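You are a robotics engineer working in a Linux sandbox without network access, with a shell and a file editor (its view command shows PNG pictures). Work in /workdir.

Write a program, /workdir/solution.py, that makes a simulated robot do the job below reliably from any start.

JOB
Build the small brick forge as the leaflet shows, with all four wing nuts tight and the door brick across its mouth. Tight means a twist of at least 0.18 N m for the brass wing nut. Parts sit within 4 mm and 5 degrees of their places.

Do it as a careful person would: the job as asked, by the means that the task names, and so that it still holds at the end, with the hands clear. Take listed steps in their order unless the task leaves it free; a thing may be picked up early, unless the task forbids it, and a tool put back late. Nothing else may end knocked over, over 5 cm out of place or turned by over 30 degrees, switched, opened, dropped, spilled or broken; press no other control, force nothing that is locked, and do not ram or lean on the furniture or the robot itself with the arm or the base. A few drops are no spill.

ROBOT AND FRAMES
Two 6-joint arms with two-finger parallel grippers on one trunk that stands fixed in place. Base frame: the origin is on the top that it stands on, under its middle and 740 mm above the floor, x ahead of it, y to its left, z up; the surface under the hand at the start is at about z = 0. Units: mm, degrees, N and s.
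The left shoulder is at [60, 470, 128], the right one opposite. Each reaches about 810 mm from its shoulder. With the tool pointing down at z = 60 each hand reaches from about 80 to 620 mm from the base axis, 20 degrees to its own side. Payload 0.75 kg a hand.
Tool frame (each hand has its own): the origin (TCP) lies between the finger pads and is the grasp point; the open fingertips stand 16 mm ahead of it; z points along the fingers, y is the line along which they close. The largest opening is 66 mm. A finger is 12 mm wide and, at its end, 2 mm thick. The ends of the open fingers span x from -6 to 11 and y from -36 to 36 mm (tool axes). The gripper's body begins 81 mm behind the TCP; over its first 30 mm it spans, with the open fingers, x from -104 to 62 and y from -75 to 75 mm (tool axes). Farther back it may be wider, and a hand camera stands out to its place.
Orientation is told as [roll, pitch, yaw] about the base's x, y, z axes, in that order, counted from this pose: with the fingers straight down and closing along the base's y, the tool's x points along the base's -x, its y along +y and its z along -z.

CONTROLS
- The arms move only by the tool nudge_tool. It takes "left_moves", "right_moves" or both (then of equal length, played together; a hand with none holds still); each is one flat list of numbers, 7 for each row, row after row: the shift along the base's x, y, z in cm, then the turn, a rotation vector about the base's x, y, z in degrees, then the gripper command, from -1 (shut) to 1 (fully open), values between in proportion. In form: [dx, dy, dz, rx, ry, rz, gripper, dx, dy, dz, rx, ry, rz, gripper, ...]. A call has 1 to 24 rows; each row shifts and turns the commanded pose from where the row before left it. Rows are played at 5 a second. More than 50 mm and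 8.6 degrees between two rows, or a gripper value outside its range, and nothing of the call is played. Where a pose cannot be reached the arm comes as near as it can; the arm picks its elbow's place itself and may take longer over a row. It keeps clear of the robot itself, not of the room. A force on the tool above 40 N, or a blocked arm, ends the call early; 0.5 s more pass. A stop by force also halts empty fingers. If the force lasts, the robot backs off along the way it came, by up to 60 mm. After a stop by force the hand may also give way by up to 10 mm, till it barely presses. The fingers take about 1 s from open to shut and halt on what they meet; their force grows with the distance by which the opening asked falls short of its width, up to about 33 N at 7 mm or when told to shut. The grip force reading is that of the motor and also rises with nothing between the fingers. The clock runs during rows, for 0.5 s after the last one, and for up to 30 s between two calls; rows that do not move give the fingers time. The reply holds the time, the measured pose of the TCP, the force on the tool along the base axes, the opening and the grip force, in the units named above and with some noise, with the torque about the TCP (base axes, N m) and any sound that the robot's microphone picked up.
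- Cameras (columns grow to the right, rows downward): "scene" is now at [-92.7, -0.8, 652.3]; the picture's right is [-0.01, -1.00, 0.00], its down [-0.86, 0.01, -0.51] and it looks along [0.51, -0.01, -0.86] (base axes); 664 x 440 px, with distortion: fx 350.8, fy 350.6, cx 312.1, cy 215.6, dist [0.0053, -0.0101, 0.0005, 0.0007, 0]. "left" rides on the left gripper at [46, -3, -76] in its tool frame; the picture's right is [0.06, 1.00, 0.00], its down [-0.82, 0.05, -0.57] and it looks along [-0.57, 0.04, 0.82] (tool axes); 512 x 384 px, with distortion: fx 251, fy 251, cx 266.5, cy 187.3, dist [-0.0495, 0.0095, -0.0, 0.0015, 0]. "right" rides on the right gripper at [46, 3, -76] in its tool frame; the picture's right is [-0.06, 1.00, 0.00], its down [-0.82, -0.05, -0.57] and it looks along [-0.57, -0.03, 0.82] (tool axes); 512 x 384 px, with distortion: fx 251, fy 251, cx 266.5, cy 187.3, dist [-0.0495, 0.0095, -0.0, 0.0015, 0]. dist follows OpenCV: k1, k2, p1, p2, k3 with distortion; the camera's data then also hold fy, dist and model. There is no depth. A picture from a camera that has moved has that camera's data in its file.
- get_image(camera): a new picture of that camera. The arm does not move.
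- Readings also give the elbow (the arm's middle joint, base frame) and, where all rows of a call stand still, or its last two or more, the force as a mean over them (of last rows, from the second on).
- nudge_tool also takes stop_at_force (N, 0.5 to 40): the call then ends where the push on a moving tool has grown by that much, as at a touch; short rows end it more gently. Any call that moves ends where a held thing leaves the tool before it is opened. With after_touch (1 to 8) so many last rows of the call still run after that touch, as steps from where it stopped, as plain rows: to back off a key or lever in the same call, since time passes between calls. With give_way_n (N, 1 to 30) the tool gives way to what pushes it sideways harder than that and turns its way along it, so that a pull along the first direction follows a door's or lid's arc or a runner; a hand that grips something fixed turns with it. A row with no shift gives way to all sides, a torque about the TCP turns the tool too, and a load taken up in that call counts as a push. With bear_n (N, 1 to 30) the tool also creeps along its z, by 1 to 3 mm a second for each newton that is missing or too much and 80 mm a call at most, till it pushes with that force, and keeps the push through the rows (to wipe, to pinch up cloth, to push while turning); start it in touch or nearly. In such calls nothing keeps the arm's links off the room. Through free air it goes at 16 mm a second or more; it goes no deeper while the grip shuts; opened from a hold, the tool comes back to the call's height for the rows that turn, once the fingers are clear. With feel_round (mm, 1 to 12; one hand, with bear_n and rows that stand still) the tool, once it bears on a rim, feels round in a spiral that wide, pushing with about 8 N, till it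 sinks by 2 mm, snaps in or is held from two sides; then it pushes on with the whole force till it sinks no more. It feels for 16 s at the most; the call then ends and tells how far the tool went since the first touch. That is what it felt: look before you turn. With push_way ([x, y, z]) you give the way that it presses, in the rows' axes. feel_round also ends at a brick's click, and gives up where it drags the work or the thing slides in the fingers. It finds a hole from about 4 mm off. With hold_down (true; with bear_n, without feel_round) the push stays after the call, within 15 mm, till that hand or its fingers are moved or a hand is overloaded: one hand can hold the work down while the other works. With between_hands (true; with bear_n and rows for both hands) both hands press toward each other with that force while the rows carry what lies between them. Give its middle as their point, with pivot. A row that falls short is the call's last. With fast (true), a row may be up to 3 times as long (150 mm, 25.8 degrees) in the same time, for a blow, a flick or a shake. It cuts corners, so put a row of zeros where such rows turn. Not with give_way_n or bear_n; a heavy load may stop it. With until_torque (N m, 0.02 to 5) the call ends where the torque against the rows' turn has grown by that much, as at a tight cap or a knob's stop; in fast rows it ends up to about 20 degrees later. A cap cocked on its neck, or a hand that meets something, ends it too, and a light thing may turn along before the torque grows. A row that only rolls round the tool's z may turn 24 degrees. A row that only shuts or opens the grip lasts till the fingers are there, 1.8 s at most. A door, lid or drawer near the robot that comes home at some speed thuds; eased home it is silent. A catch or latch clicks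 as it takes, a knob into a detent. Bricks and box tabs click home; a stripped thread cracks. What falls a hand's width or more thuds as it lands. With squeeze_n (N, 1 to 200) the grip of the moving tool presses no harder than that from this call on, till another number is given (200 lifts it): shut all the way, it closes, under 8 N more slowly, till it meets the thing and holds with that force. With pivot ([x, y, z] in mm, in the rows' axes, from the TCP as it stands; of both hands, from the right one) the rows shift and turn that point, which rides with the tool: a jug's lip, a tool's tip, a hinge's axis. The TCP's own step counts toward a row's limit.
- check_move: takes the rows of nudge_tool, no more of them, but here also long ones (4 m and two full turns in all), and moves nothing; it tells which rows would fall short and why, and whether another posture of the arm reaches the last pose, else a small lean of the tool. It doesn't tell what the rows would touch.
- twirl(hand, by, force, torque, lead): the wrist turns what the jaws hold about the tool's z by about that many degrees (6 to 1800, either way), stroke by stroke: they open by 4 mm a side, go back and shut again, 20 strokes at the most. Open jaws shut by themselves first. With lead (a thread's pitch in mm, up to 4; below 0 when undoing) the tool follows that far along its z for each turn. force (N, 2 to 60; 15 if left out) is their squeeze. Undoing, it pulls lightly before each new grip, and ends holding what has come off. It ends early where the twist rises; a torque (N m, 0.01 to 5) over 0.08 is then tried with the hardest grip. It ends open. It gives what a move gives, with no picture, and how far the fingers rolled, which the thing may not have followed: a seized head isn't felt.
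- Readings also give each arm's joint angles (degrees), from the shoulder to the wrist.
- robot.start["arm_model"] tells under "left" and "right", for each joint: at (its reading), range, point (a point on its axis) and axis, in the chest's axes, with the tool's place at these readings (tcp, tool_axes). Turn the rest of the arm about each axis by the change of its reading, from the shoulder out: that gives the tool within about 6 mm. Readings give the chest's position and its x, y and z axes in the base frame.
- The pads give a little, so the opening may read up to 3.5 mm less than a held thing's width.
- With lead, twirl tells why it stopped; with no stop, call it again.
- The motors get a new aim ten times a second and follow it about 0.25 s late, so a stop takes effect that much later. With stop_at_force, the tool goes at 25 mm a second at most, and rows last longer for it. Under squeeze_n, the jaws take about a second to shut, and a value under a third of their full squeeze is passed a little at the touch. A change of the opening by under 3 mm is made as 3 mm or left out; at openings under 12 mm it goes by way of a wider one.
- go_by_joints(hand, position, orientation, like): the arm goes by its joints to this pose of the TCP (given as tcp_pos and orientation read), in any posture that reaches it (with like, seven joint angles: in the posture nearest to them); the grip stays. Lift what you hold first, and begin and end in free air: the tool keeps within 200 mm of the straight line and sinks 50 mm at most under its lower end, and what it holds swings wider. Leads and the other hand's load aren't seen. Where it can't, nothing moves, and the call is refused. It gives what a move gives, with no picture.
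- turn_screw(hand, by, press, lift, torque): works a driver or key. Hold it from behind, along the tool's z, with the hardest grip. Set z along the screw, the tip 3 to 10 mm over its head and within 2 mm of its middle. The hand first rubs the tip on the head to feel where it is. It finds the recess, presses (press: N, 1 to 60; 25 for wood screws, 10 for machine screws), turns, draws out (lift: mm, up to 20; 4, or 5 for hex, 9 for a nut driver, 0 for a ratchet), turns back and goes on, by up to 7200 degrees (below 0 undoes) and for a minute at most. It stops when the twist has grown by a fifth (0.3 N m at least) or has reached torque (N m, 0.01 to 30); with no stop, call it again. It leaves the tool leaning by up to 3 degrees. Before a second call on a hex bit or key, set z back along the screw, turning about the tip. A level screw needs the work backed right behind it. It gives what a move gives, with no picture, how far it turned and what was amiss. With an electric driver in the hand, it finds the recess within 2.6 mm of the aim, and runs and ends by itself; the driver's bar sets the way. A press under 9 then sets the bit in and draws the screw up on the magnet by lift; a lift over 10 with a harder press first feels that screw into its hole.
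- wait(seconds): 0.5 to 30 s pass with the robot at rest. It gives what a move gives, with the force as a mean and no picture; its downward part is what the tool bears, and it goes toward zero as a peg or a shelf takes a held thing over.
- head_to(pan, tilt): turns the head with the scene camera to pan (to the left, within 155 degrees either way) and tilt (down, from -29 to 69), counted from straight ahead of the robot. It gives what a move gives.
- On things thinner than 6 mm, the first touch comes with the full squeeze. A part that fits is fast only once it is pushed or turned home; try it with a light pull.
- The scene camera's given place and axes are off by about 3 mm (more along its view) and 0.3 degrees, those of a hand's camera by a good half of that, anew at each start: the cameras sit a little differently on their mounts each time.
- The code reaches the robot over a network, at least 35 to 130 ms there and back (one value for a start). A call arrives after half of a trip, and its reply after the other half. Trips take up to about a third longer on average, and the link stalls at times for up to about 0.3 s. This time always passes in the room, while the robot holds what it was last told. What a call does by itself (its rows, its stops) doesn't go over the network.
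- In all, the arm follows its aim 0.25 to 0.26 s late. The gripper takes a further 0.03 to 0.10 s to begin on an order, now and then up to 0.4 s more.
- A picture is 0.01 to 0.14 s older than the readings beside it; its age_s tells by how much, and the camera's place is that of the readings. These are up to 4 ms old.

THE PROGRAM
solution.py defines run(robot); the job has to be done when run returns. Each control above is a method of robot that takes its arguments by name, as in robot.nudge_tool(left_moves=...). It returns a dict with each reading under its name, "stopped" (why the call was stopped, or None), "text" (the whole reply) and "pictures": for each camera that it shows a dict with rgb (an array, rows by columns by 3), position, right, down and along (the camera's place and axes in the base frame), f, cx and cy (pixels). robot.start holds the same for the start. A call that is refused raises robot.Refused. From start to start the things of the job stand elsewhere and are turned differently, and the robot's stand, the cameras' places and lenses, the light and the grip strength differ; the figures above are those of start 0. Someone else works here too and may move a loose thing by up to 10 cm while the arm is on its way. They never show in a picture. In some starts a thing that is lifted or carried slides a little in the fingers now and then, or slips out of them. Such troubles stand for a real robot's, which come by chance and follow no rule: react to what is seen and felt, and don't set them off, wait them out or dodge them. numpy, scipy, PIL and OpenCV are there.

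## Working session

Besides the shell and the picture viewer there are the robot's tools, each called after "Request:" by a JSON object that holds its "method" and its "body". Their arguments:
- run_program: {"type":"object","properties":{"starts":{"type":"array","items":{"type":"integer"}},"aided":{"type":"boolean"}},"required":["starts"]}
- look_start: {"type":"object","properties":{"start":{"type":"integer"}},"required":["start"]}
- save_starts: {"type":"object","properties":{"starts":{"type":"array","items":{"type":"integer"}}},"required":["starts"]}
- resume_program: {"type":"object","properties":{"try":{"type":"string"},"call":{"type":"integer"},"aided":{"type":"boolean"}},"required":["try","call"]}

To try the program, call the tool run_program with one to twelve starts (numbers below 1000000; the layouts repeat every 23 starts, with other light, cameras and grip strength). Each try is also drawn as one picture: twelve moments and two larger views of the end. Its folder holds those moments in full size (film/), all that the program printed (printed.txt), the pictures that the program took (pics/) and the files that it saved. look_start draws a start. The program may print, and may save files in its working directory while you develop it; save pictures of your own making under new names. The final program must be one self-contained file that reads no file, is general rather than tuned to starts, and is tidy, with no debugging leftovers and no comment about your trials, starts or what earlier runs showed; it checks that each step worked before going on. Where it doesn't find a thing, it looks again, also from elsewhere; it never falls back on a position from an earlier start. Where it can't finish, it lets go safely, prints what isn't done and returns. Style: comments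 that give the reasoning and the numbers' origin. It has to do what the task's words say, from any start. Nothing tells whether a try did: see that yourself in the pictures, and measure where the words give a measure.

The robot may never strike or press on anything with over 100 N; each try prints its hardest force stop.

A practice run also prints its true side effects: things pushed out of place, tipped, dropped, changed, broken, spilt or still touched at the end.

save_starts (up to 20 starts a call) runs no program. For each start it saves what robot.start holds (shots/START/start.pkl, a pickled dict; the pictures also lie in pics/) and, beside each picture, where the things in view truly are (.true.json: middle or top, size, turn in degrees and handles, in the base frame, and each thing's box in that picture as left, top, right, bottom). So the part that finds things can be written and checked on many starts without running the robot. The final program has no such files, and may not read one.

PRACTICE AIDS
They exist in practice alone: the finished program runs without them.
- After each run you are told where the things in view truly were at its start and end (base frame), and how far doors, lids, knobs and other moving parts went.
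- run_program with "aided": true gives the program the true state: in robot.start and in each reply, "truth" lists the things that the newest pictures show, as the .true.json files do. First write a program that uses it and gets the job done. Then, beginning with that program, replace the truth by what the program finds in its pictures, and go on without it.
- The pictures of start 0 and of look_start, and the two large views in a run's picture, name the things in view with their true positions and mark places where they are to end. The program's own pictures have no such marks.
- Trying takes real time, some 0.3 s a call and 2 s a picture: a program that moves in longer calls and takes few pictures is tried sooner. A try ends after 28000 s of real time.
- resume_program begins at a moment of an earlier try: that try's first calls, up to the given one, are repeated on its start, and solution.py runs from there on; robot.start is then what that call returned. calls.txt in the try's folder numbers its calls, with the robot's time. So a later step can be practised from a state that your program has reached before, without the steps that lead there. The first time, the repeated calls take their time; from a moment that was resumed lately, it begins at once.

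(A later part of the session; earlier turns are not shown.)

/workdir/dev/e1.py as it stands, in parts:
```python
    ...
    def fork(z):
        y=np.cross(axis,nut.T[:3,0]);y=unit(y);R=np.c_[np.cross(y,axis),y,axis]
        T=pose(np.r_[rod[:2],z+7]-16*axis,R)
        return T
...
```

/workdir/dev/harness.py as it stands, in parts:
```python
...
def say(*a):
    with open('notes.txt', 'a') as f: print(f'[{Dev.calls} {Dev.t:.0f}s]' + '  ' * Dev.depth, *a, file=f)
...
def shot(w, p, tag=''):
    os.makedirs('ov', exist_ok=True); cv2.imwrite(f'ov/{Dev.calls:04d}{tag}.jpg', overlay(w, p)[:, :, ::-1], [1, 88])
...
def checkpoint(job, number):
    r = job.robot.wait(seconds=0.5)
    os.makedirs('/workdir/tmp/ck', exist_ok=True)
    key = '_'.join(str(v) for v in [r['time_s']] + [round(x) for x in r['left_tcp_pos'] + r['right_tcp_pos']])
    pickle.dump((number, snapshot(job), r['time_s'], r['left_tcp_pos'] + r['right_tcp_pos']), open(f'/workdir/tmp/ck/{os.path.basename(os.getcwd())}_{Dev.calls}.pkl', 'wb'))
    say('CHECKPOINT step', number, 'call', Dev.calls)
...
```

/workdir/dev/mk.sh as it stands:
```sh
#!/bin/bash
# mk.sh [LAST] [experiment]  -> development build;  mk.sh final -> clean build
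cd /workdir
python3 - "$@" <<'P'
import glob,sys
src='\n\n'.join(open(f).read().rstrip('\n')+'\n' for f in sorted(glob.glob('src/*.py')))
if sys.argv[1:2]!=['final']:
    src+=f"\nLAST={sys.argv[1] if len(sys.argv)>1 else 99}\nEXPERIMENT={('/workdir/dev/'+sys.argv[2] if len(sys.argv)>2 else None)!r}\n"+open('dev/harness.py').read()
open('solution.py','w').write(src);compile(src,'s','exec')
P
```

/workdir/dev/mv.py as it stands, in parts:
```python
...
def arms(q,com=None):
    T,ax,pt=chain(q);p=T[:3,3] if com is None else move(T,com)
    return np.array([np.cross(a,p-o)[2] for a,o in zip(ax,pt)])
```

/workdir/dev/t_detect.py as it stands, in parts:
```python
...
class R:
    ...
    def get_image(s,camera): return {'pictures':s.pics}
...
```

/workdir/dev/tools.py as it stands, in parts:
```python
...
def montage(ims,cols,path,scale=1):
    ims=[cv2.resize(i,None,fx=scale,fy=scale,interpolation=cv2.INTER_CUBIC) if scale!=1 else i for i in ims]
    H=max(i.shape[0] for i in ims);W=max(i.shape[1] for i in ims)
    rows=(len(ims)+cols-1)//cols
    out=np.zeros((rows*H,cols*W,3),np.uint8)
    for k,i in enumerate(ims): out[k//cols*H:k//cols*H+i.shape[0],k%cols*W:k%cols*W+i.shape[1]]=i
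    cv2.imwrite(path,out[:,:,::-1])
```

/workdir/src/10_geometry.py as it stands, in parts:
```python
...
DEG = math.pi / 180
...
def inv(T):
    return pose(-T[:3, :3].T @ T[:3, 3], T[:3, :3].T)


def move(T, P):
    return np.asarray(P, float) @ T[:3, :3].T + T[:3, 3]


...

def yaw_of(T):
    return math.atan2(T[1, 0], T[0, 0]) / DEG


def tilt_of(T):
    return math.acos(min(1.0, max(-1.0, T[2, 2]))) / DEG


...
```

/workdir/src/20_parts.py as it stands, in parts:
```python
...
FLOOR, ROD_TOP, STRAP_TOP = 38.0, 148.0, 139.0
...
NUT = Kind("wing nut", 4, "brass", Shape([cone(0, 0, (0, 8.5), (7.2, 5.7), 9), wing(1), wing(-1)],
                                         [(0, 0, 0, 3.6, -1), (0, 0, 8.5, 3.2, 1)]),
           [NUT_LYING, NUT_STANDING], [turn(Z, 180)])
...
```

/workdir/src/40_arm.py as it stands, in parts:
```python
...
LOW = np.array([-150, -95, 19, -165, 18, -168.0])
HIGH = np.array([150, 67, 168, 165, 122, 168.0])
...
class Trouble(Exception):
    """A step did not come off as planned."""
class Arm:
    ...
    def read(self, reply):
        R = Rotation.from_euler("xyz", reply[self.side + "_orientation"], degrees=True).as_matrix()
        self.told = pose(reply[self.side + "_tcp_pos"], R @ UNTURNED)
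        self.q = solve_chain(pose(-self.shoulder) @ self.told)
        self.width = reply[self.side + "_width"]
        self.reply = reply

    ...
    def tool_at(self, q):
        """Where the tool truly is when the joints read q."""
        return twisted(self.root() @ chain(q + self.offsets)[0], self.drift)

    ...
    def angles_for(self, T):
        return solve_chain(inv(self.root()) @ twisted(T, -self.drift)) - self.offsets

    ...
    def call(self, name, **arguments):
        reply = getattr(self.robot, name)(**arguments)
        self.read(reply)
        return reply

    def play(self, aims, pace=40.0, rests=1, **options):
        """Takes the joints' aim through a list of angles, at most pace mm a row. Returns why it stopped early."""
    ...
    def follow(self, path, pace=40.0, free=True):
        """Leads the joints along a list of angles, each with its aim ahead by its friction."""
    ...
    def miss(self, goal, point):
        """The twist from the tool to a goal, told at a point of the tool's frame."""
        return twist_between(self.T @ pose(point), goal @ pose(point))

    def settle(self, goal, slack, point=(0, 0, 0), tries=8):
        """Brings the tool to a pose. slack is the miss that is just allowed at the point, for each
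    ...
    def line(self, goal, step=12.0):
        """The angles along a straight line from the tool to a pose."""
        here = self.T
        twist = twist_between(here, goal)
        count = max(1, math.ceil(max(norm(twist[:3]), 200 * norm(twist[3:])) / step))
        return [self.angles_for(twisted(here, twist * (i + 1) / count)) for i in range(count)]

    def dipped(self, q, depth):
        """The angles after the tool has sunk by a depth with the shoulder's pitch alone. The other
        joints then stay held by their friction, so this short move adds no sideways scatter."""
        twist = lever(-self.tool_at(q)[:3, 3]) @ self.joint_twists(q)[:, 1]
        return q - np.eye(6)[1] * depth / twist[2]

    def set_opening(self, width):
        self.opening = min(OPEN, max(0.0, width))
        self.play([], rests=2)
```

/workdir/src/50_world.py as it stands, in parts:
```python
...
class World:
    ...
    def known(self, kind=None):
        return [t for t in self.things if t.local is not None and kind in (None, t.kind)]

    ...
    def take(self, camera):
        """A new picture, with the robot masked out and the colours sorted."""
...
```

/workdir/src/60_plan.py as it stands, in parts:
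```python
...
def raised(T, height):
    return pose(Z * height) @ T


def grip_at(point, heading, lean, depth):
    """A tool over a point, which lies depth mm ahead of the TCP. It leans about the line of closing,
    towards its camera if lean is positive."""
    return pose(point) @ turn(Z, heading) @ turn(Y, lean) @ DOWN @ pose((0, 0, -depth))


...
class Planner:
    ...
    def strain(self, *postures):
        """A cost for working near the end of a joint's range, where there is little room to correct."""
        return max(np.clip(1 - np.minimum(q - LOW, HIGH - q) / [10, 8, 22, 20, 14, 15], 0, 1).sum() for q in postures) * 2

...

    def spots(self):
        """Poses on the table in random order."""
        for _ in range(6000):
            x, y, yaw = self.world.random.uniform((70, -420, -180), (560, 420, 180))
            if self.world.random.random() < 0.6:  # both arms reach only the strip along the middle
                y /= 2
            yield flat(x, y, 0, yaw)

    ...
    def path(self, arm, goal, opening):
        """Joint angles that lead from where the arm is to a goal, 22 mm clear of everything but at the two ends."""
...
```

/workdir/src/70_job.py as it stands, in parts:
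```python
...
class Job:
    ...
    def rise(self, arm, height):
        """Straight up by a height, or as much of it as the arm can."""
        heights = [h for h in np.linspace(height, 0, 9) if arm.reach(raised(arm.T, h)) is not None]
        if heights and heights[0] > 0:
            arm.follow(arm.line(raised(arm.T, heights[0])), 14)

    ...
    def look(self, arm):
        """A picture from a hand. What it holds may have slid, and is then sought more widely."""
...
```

```bash
cd /workdir; cut -c1-530 runs/020_start1/notes.txt | grep -v '!!' | head -60
```

```text
[400 0s] resumed 0.19999999999998863 /workdir/tmp/ck/018_start1_400.pkl
[400 0s] start tip [ 50.76  58.46 146.99] tilt 7.3 q [54.39 38.91 44.88 -5.51 93.31 25.49] F [1.7, 1.7, 2.7] M [-0.17, 0.21, 0.01] w 44.8 t 619.1
[400 0s] [ 52.99  55.67  11.62  -1.98 116.18  24.  ]
[401 621s] follow 3 10  lag [-0.9  0.6 -3.6] at [389.9 -32.5 172. ] q3 13 F [-2.5, -3.2, -0.9] w 44.8
[407 627s] settle [-0.8  0.7 -3.5 -0.3  0.3 -0.1] -> [-0.47 -0.31 -8.04 -1.08  0.56 -0.01] 6 calls
[407 627s] at nut tip [ 51.7   59.16 160.57] tilt 1.2 q [ 52.9   53.33  14.63  -1.75 114.3   23.98] F [3.5, 6.3, -1.0] M [-0.16, 0.03, -0.01] w 44.8 t 626.9
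[408 627s] look right corr [-0.1  0.4  0.7] 0.0 door b:0.85 wing n:0.85 strap:0.71 roof b:0.92 wall b:0.35 cpu 0.1
[409 628s] CHECKPOINT step 10 call 409
[410 633s] twirl 0 tip [ 50.29  59.29 160.98] tilt 1.1 q [ 52.95  52.31  16.73  -1.65 113.41  24.09] F [5.7, 8.0, 0.5] M [-0.22, 0.17, 0.03] w 0.0 t 632.6
[410 633s] ['fingers rolled: 0.0', 'strokes: 0', 'stopped: the jaws are shut, and hold nothing'] ['stopped', 'text', 'time_s', 'chest position', 'chest axes', 'head pan, tilt', 'fingers rolled', 'strokes', 'pictures']
[411 633s] look right corr [ 0. -0. -0.] 0.0 door b:0.07 strap:0.04 roof b:0.06 wall b:0.00 wing n:0.15 cpu 0.1
[412 635s] twirl 1 tip [ 50.31  59.21 161.39] tilt 1.2 q [ 52.96  51.91  17.43  -1.68 113.02  24.2 ] F [5.3, 7.5, 0.6] M [-0.18, 0.1, 0.02] w 0.0 t 634.9
[412 635s] ['fingers rolled: 0.0', 'strokes: 0', 'stopped: the jaws are shut, and hold nothing'] ['stopped', 'text', 'time_s', 'chest position', 'chest axes', 'head pan, tilt', 'fingers rolled', 'strokes', 'pictures']
[413 635s] look right corr [ 0. -0. -0.] 0.0 door b:0.08 strap:0.03 roof b:0.05 wall b:0.00 wing n:0.29 cpu 0.1
[413 635s] refind . wing nut@[388.7 -31.7 146.7]/121
[413 635s] refind . door brick@[ 501.  -162.5   -0.1]/-90
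[413 635s]   found [('door brick@[ 505.7 -159.7    0. ]/-90', 0.71)] cpu 0.5
[414 638s] twirl 2 tip [ 50.55  59.27 161.63] tilt 1.1 q [ 52.95  52.47  16.25  -1.69 113.63  24.17] F [6.1, 6.1, 0.1] M [-0.14, 0.15, 0.03] w 0.0 t 637.6
[414 638s] ['fingers rolled: 0.0', 'strokes: 0', 'stopped: the jaws are shut, and hold nothing'] ['stopped', 'text', 'time_s', 'chest position', 'chest axes', 'head pan, tilt', 'fingers rolled', 'strokes', 'pictures']
[415 638s] look right corr [ 0. -0. -0.] 0.0 door b:0.74 strap:0.00 roof b:0.03 wall b:0.00 cpu 0.1
[416 640s] twirl 3 tip [ 50.59  59.19 162.01] tilt 1.2 q [ 52.96  52.03  17.04  -1.73 113.2   24.18] F [4.9, 6.1, -0.2] M [-0.14, 0.09, -0.01] w 0.0 t 639.8
[416 640s] ['fingers rolled: 0.0', 'strokes: 0', 'stopped: the jaws are shut, and hold nothing'] ['stopped', 'text', 'time_s', 'chest position', 'chest axes', 'head pan, tilt', 'fingers rolled', 'strokes', 'pictures']
[417 640s] look right corr [ 0. -0. -0.] 0.0 door b:0.73 strap:0.03 roof b:0.05 wall b:0.00 cpu 0.1
[418 642s] twirl 4 tip [ 50.61  58.78 162.56] tilt 1.2 q [ 52.93  51.88  17.22  -1.73 113.17  24.15] F [4.2, 6.1, -0.3] M [-0.1, 0.11, 0.03] w 0.0 t 642.1
[418 642s] ['fingers rolled: 0.0', 'strokes: 0', 'stopped: the jaws are shut, and hold nothing'] ['stopped', 'text', 'time_s', 'chest position', 'chest axes', 'head pan, tilt', 'fingers rolled', 'strokes', 'pictures']
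[419 642s] look right corr [ 0. -0. -0.] 0.0 door b:0.70 strap:0.03 roof b:0.03 wall b:0.00 cpu 0.1
[420 644s] twirl 5 tip [ 50.6   58.7  162.95] tilt 1.3 q [ 52.89  51.77  17.35  -1.63 113.1   24.15] F [4.3, 5.0, -0.8] M [-0.1, 0.06, 0.0] w 0.0 t 644.4
[420 644s] ['fingers rolled: 0.0', 'strokes: 0', 'stopped: the jaws are shut, and hold nothing'] ['stopped', 'text', 'time_s', 'chest position', 'chest axes', 'head pan, tilt', 'fingers rolled', 'strokes', 'pictures']
[421 644s] look right corr [ 0. -0. -0.] 0.0 door b:0.73 strap:0.04 roof b:0.03 wall b:0.00 cpu 0.1
[422 647s] twirl 6 tip [ 50.01  57.66 173.07] tilt 2.1 q [ 52.91  51.19  16.42  -1.71 113.76  24.13] F [-4.4, -4.6, -1.1] M [0.18, -0.2, -0.05] w 0.0 t 646.6
[422 647s] ['fingers rolled: 0.0', 'strokes: 0', 'stopped: the jaws are shut, and hold nothing'] ['stopped', 'text', 'time_s', 'chest position', 'chest axes', 'head pan, tilt', 'fingers rolled', 'strokes', 'pictures']
[423 647s] look right corr [ 0. -0. -0.] 0.0 door b:0.32 strap:0.11 roof b:0.02 wall b:0.25 base:0.20 cpu 0.1
[423 647s] refind . door brick@[ 505.7 -159.5    0. ]/-90
[423 647s]   found [('door brick@[ 504.1 -161.1   -0. ]/90', 0.9)] cpu 0.4
[423 647s] END [('base@[338.4 -90.9  -0.1]/0', False), ('leaflet@[ 566.6 -123.1   -0. ]/0', False), ('holder@[427.5 316.3  -0. ]/2', False), ('wall brick@[338.5 -30.5  54. ]/0', True), ('wall brick@[ 338.2 -150.4   54. ]/-0', True), ('wall brick@[338.9 -31.9  85.8]/-180', True), ('wall brick@[ 337.4 -150.6   86.3]/0', True), ('short brick@[395.1 -93.2  86.1]/90', True), ('short brick@[395.8 -91.5  53.9]/90', True), ('roof brick@[388.9 -91.1 118.1]/-90', True), ('roof brick@[287.6 -91.3 118.1]/90', True), ('strap@[287.4 -89.9
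```

```bash
cd /workdir; cat > dev/e2.py <<'E'
def experiment(job):
    w=job.world;arm=w.arms[1];nut=[n for n in w.known(NUT) if n.T[2,3]>100][0]
    rod=move(w.base.T,(51,59,0))
    def st(tag):
        r=arm.reply;say(tag,'tip',move(inv(w.base.T),move(arm.T,(0,0,16))).round(2),'tilt',round(180-tilt_of(arm.T),1),'q',arm.q.round(2),'F',r['right_contact_force'],'M',r['right_wrist_torque'],'w',arm.width,'t',r['time_s'])
    st('start')
    T=raised(arm.T,4)
    arm.follow(arm.line(T),10);arm.settle(T,(1,1,1.5,1,1,2),(0,0,16),tries=6);st('at nut');job.look(arm)
    checkpoint(job,10)
    for k in range(8):
        r=arm.call('twirl',hand='right',by=[180,360,720][min(k,2)],force=10,lead=1.0,torque=0.3);st(f'twirl {k}')
        say([l for l in r['text'].split('\n') if not l.startswith(('left_', 'right_', 'chest', 'head pan', 'time_s', 'taken'))])
        p=w.take('right');shot(w,p)
E
dev/mk.sh 99 e2.py
```

```text
(no output)
```

Request:
{"method": "resume_program", "body": {"try": "018_start1", "call": 400}}

```text
start 1: the program ran to its end; ended at 849 s after 20 calls; force stops 0; side effects: none; picture: runs/021_start1/film.png
truly, at the start (base frame, mm): forge base middle [313.0, -90.0, 74.0], turned -90.0 degrees; wall brick middle [292.0, 51.0, 16.0], turned -84.0 degrees; wall brick middle [173.0, 172.0, 16.0], turned -100.0 degrees; wall brick middle [128.0, -27.0, 16.0], turned -153.0 degrees; wall brick middle [293.0, 355.0, 16.0], turned 126.0 degrees; short brick middle [492.0, 8.0, 16.0], turned 36.0 degrees; roof brick middle [62.0, -184.0, 16.0], turned -156.0 degrees; clamp strap middle [265.0, -434.0, 15.0], turned -8.0 degrees; short brick middle [485.0, 214.0, 16.0], turned -145.0 degrees; roof brick middle [585.0, -432.0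, 16.0], turned -19.0 degrees; clamp strap middle [257.0, -490.0, 15.0], turned -8.0 degrees; burner brick middle [368.0, -300.0, 28.0], turned -141.0 degrees; gas burner middle [421.0, 131.0, 74.0], turned -130.0 degrees; door brick middle [497.0, -162.0, 37.0], turned 90.0 degrees; brass wing nut middle [397.0, -540.0, 5.0], turned 104.0 degrees; brass wing nut middle [407.0, -640.0, 5.0], turned -79.0 degrees
truly, at the end (base frame, mm): forge base middle [314.0, -90.0, 74.0], turned -90.0 degrees; wall brick middle [336.0, -30.0, 54.0], turned 90.0 degrees; wall brick middle [336.0, -31.0, 86.0], turned 90.0 degrees; wall brick middle [335.0, -150.0, 54.0], turned 90.0 degrees; wall brick middle [334.0, -150.0, 86.0], turned 90.0 degrees; short brick middle [392.0, -91.0, 54.0], turned 90.0 degrees; roof brick middle [385.0, -91.0, 118.0], turned 90.0 degrees; clamp strap middle [387.0, -91.0, 137.0], turned 90.0 degrees; short brick middle [392.0, -93.0, 86.0], turned -90.0 degrees; roof brick middle [285.0, -91.0, 118.0], turned 90.0 degrees; clamp strap middle [285.0, -89.0, 137.0], turned 90.0 degrees; burner brick middle [368.0, -300.0, 28.0], turned -141.0 degrees; gas burner middle [421.0, 131.0, 74.0], turned -130.0 degrees; door brick middle [497.0, -162.0, 37.0], turned 90.0 degrees; brass wing nut middle [375.0, -431.0, 5.0], turned -120.0 degrees; brass wing nut middle [386.0, -31.0, 153.0], turned 68.0 degrees
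calls 420 time 848.7 cpu 1 done 10 troubles 0
```

```bash
cd /workdir; cut -c1-330 runs/021_start1/notes.txt | grep -v '!!' | head -60; python3 -c "
import sys,glob,cv2;sys.path.insert(0,'dev')
from tools import montage
montage([cv2.imread(f)[:,:,::-1] for f in sorted(glob.glob('runs/021_start1/ov/*.jpg'))],3,'tmp/m.png',0.6)"
```

```text
[400 0s] resumed 0.19999999999998863 /workdir/tmp/ck/018_start1_400.pkl
[400 0s] start tip [ 50.76  58.46 146.99] tilt 7.3 q [54.39 38.91 44.88 -5.51 93.31 25.49] F [1.7, 1.7, 2.7] M [-0.17, 0.21, 0.01] w 44.8 t 619.1
[401 621s] follow 1 10  lag [-0.   1.   0.2] at [386.9 -33.9 166.7] q3 44 F [-1.4, -2.2, -1.3] w 44.8
[402 622s] settle [-0.   1.   0.2  0.3 -0.1  0.1] -> [-0.76 -0.28  1.27 -0.09  0.17  0.19] 1 calls
[402 622s] at nut tip [ 51.52  58.74 149.72] tilt 7.5 q [54.38 39.04 44.13 -5.61 93.76 25.63] F [2.5, 4.1, -0.4] M [0.01, 0.05, 0.0] w 44.8 t 621.6
[403 622s] look right corr [0.2 0.1 0.2] 0.0 wing n:0.82 door b:0.93 strap:0.92 roof b:0.98 wall b:0.79 cpu 0.1
[404 623s] CHECKPOINT step 10 call 404
[405 646s] twirl 0 tip [ 50.71  59.8  145.5 ] tilt 7.5 q [ 54.49  38.96  45.11  -5.57  92.84 122.52] F [-2.5, -5.0, -0.2] M [0.18, -0.23, 0.07] w 13.3 t 645.5
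[405 646s] ['fingers rolled: 130.0', 'strokes: 2', 'stopped: the grip shut on nothing']
[407 678s] twirl 1 tip [ 51.75  60.05 145.29] tilt 7.7 q [ 54.58  39.07  44.91  -5.92  92.85 168.94] F [3.8, 3.3, 1.7] M [-0.2, 0.13, -0.01] w 13.3 t 678.4
[407 678s] ['fingers rolled: 91.0', 'strokes: 5', 'stopped: the arm has no room for the strokes']
[409 709s] twirl 2 tip [ 51.89  59.55 142.8 ] tilt 7.3 q [ 54.43  39.22  45.07  -5.63  92.8  170.91] F [-2.4, -3.1, -0.9] M [0.17, -0.21, 0.06] w 13.3 t 709.0
[409 709s] ['fingers rolled: 14.0', 'strokes: 3', 'stopped: the arm has no room for the strokes']
[411 735s] twirl 3 tip [ 51.64  63.14 144.84] tilt 8.2 q [ 54.86  39.29  44.65  -6.13  92.45 150.01] F [-2.5, -3.6, -0.2] M [-0.09, -0.02, 0.04] w 12.9 t 734.6
[411 735s] ['fingers rolled: 69.0', 'strokes: 3', 'stopped: the arm has no room for the strokes']
[413 757s] twirl 4 tip [ 55.6   67.06 149.97] tilt 8.9 q [ 54.69  40.22  42.07  -5.93  93.15 174.55] F [4.3, 6.9, -0.5] M [0.03, 0.2, -0.01] w 3.7 t 757.4
[413 757s] ['fingers rolled: 12.0', 'strokes: 1', 'stopped: the grip shut on nothing']
[415 778s] twirl 5 tip [ 55.98  67.4  154.44] tilt 8.9 q [ 54.51  40.43  40.82  -5.48  94.01 175.32] F [-3.2, -2.0, 1.5] M [-0.12, 0.12, 0.0] w 3.7 t 778.3
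[415 778s] ['fingers rolled: 3.0', 'strokes: 3', 'stopped: the arm has no room for the strokes']
[417 822s] twirl 6 tip [ 56.09  67.73 160.14] tilt 8.9 q [ 54.49  40.96  38.75  -5.39  95.56 175.16] F [-7.8, -9.6, 0.4] M [0.24, -0.16, 0.06] w 3.0 t 822.5
[417 822s] ['fingers rolled: 2.0', 'strokes: 3', 'stopped: the arm has no room for the strokes']
[419 849s] twirl 7 tip [ 57.28  66.78 165.57] tilt 8.5 q [ 54.26  41.86  36.    -5.19  97.67 164.62] F [4.4, 6.0, 3.9] M [-0.18, 0.17, 0.0] w 0.0 t 848.7
[419 849s] ['fingers rolled: 1.0', 'strokes: 1', 'stopped: the grip shut on nothing']
[420 849s] END [('base@[338.5 -90.8  -0. ]/0', False), ('leaflet@[ 566.6 -123.1   -0. ]/0', False), ('holder@[427.5 316.3  -0. ]/2', False), ('wall brick@[338.6 -30.5  54.1]/0', True), ('wall brick@[ 338.3 -150.4   54. ]/-0', True), ('wall brick@[339.1 -31.8  85.8]/-180', True), ('wall brick@[ 337.6 -150.5   86.3]/0', True), ('s
```

View /workdir/tmp/m.png

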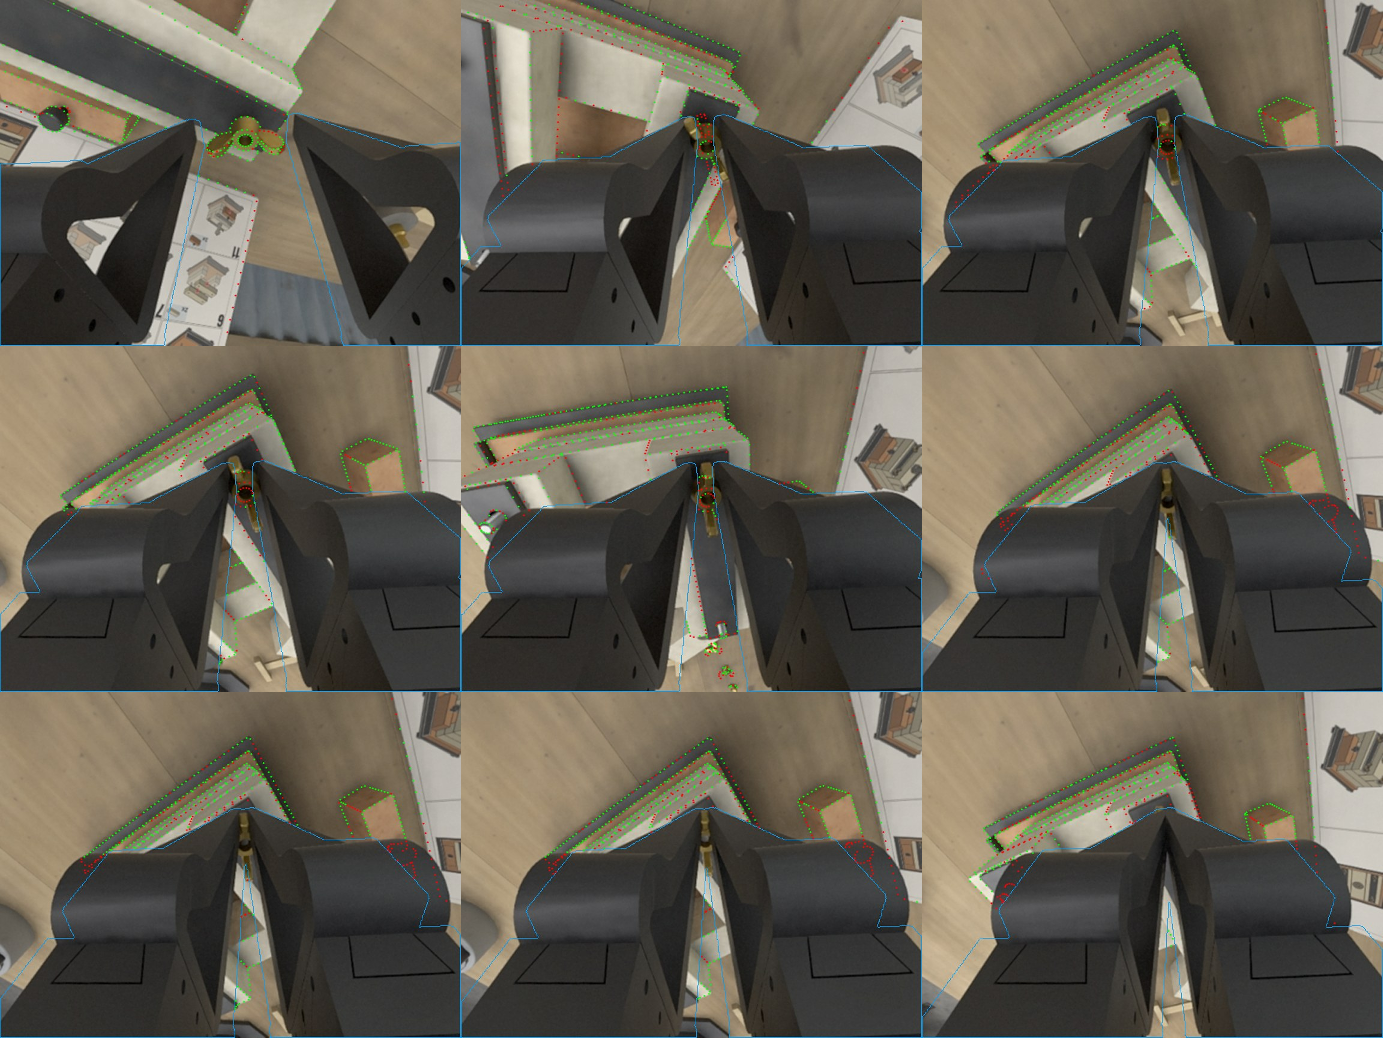

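```bash
cd /workdir; python3 - <<'E'
import re
p='src/40_arm.py';s=open(p).read()
s=s.replace('''    def set_opening(self, width):''','''    def dip(self, depth, pace=9.0, free=False):
        self.follow([self.dipped(self.q, depth)], pace, free)

    def roll(self, angle, **options):
        """Turns the last joint alone to an angle. Returns why it stopped early."""
        return self.play([np.r_[self.aim[:5], angle]], **options)

    @property
    def twist(self):
        """The torque (N m) with which the hand turns something clockwise."""
        return -self.told[:3, 2] @ self.reply[self.side + "_wrist_torque"]

    def set_opening(self, width):''')
open(p,'w').write(s)
p='src/60_plan.py';s=open(p).read()
s=s.replace('''    def spots(self):''','''    def fork(self, rod):
        """The arm and its angles for turning the nut on a rod, leaning no more than its reach calls for."""
        ways = []
        for arm, lean in itertools.product(self.world.arms, range(0, 28, 2)):
            # The lowest corner of the fingertips, 11 mm off the axis, passes just over the strap.
            tips = STRAP_TOP + 1.5 + 11 * math.sin(lean * DEG)
            T = grip_at(np.r_[rod[:2], ROD_TOP], heading_of(rod - arm.shoulder), -lean, 16 - (ROD_TOP - tips) / math.cos(lean * DEG))
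            q = arm.angles_for(T)
            q[5] = 0
            if (q > LOW).all() and (q < HIGH).all():
                ways.append((lean / 10 + self.strain(q) + np.clip((48 - q[2]) / 12, 0, 3), arm, q))
        if not ways:
            raise Trouble("no hand reaches the wing nut")
        return min(ways, key=lambda way: way[0])[1:]

    def spots(self):''')
open(p,'w').write(s)
p='src/10_geometry.py';s=open(p).read()
s=s.replace('''def yaw_of(T):
    return math.atan2(T[1, 0], T[0, 0]) / DEG
''','''def heading_of(v):
    return math.atan2(v[1], v[0]) / DEG


def yaw_of(T):
    return heading_of(T[:3, 0])
''')
open(p,'w').write(s)
E
cat > dev/e2.py <<'E'
def experiment(job):
    w=job.world;arm=w.arms[1];nut=[n for n in w.known(NUT) if n.T[2,3]>100][0]
    rod=move(w.base.T,(51,59,0))
    def st(tag):
        r=arm.reply;say(tag,'tip',move(inv(w.base.T),move(arm.T,(0,0,16))).round(1),'tilt',round(180-tilt_of(arm.T),1),'q6',arm.q[5].round(1),'e',(arm.aim-arm.q).round(2),'tw',round(arm.twist,2),'w',arm.width,'t',r['time_s'])
    def tr():
        r=job.robot.get_image(camera='right');say('TRUTH',[(t['centre'],t['yaw']) for t in r.get('truth',[]) if 'nut' in t['name'] and t['centre'][2]>100 or 'base' in t['name']])
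    st('start')
    arm,q=job.plan.fork(rod);say(arm.side,q)
    if LEAN is not None:
        lean=LEAN;tips = STRAP_TOP + 1.5 + 11 * math.sin(lean * DEG)
        T = grip_at(np.r_[rod[:2], ROD_TOP], heading_of(rod - arm.shoulder), -lean, 16 - (ROD_TOP - tips) / math.cos(lean * DEG));q=arm.angles_for(T);q[5]=0
    T=arm.tool_at(q);lift=5+14*norm(T[:2,2]);say('lean',180-tilt_of(T),'lift',lift,q)
    wings=inv(T)@nut.T;start=(yaw_of(wings)+150)%180-150
    job.rise(arm,30);arm.follow([np.r_[arm.dipped(q,-30)[:5],start]])
    tip=(0,0,16)
    for k in range(22):
        q[5]=start;up=arm.tool_at(arm.dipped(q,-lift))
        if k==0: arm.follow(arm.line(up),10)
        arm.settle(up,(1.3,1.3,3,2,2,8),tip,tries=3)
        if k%3==0: tr()
        arm.opening=17
        for j in range(3):
            high=-arm.miss(arm.tool_at(q),tip)[2]
            if high<1.5: break
            arm.dip(high)
        st('shut')
        s=arm.roll(90,until_torque=0.15);st(f'stroke {k} {bool(s)}')
        if s:
            arm.set_opening(0);st('squeezed');tr()
            for j in range(14):
                if arm.twist>0.5: break
                arm.roll(arm.aim[5]+4);st(f'  tight {j}')
        done=arm.twist>0.5
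        if s:
            arm.roll(arm.q[5]-3)
        start=(arm.q[5]-40+150)%180-150
        arm.opening=44;arm.dip(-lift,free=True)
        if done: break
        arm.roll(start);st('back')
    tr();job.rise(arm,20);tr()
LEAN=None
E
dev/mk.sh 99 e2.py
```

```text
(no output)
```

Request:
{"method": "resume_program", "body": {"try": "018_start1", "call": 400, "aided": true}}

```text
start 1: the program ran to its end; ended at 935 s after 257 calls; force stops 0; side effects: none; picture: runs/022_start1/film.png
truly, at the start (base frame, mm): forge base middle [313.0, -90.0, 74.0], turned -90.0 degrees; wall brick middle [292.0, 51.0, 16.0], turned -84.0 degrees; wall brick middle [173.0, 172.0, 16.0], turned -100.0 degrees; wall brick middle [128.0, -27.0, 16.0], turned -153.0 degrees; wall brick middle [293.0, 355.0, 16.0], turned 126.0 degrees; short brick middle [492.0, 8.0, 16.0], turned 36.0 degrees; roof brick middle [62.0, -184.0, 16.0], turned -156.0 degrees; clamp strap middle [265.0, -434.0, 15.0], turned -8.0 degrees; short brick middle [485.0, 214.0, 16.0], turned -145.0 degrees; roof brick middle [585.0, -432.0, 16.0], turned -19.0 degrees; clamp strap middle [257.0, -490.0, 15.0], turned -8.0 degrees; burner brick middle [368.0, -300.0, 28.0], turned -141.0 degrees; gas burner middle [421.0, 131.0, 74.0], turned -130.0 degrees; door brick middle [497.0, -162.0, 37.0], turned 90.0 degrees; brass wing nut middle [397.0, -540.0, 5.0], turned 104.0 degrees; brass wing nut middle [407.0, -640.0, 5.0], turned -79.0 degrees
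truly, at the end (base frame, mm): forge base middle [315.0, -88.0, 74.0], turned -90.0 degrees; wall brick middle [337.0, -28.0, 54.0], turned 90.0 degrees; wall brick middle [337.0, -29.0, 86.0], turned 90.0 degrees; wall brick middle [336.0, -148.0, 54.0], turned 90.0 degrees; wall brick middle [336.0, -148.0, 86.0], turned 90.0 degrees; short brick middle [394.0, -89.0, 54.0], turned 90.0 degrees; roof brick middle [386.0, -88.0, 118.0], turned 90.0 degrees; clamp strap middle [387.0, -89.0, 136.0], turned 90.0 degrees; short brick middle [393.0, -91.0, 86.0], turned -90.0 degrees; roof brick middle [286.0, -89.0, 118.0], turned 90.0 degrees; clamp strap middle [286.0, -88.0, 136.0], turned 90.0 degrees; burner brick middle [368.0, -300.0, 28.0], turned -141.0 degrees; gas burner middle [421.0, 131.0, 74.0], turned -130.0 degrees; door brick middle [497.0, -162.0, 37.0], turned 90.0 degrees; brass wing nut middle [375.0, -431.0, 5.0], turned -120.0 degrees; brass wing nut middle [387.0, -29.0, 148.0], turned -90.0 degrees
calls 657 time 934.9 cpu 2 done 10 troubles 0
```

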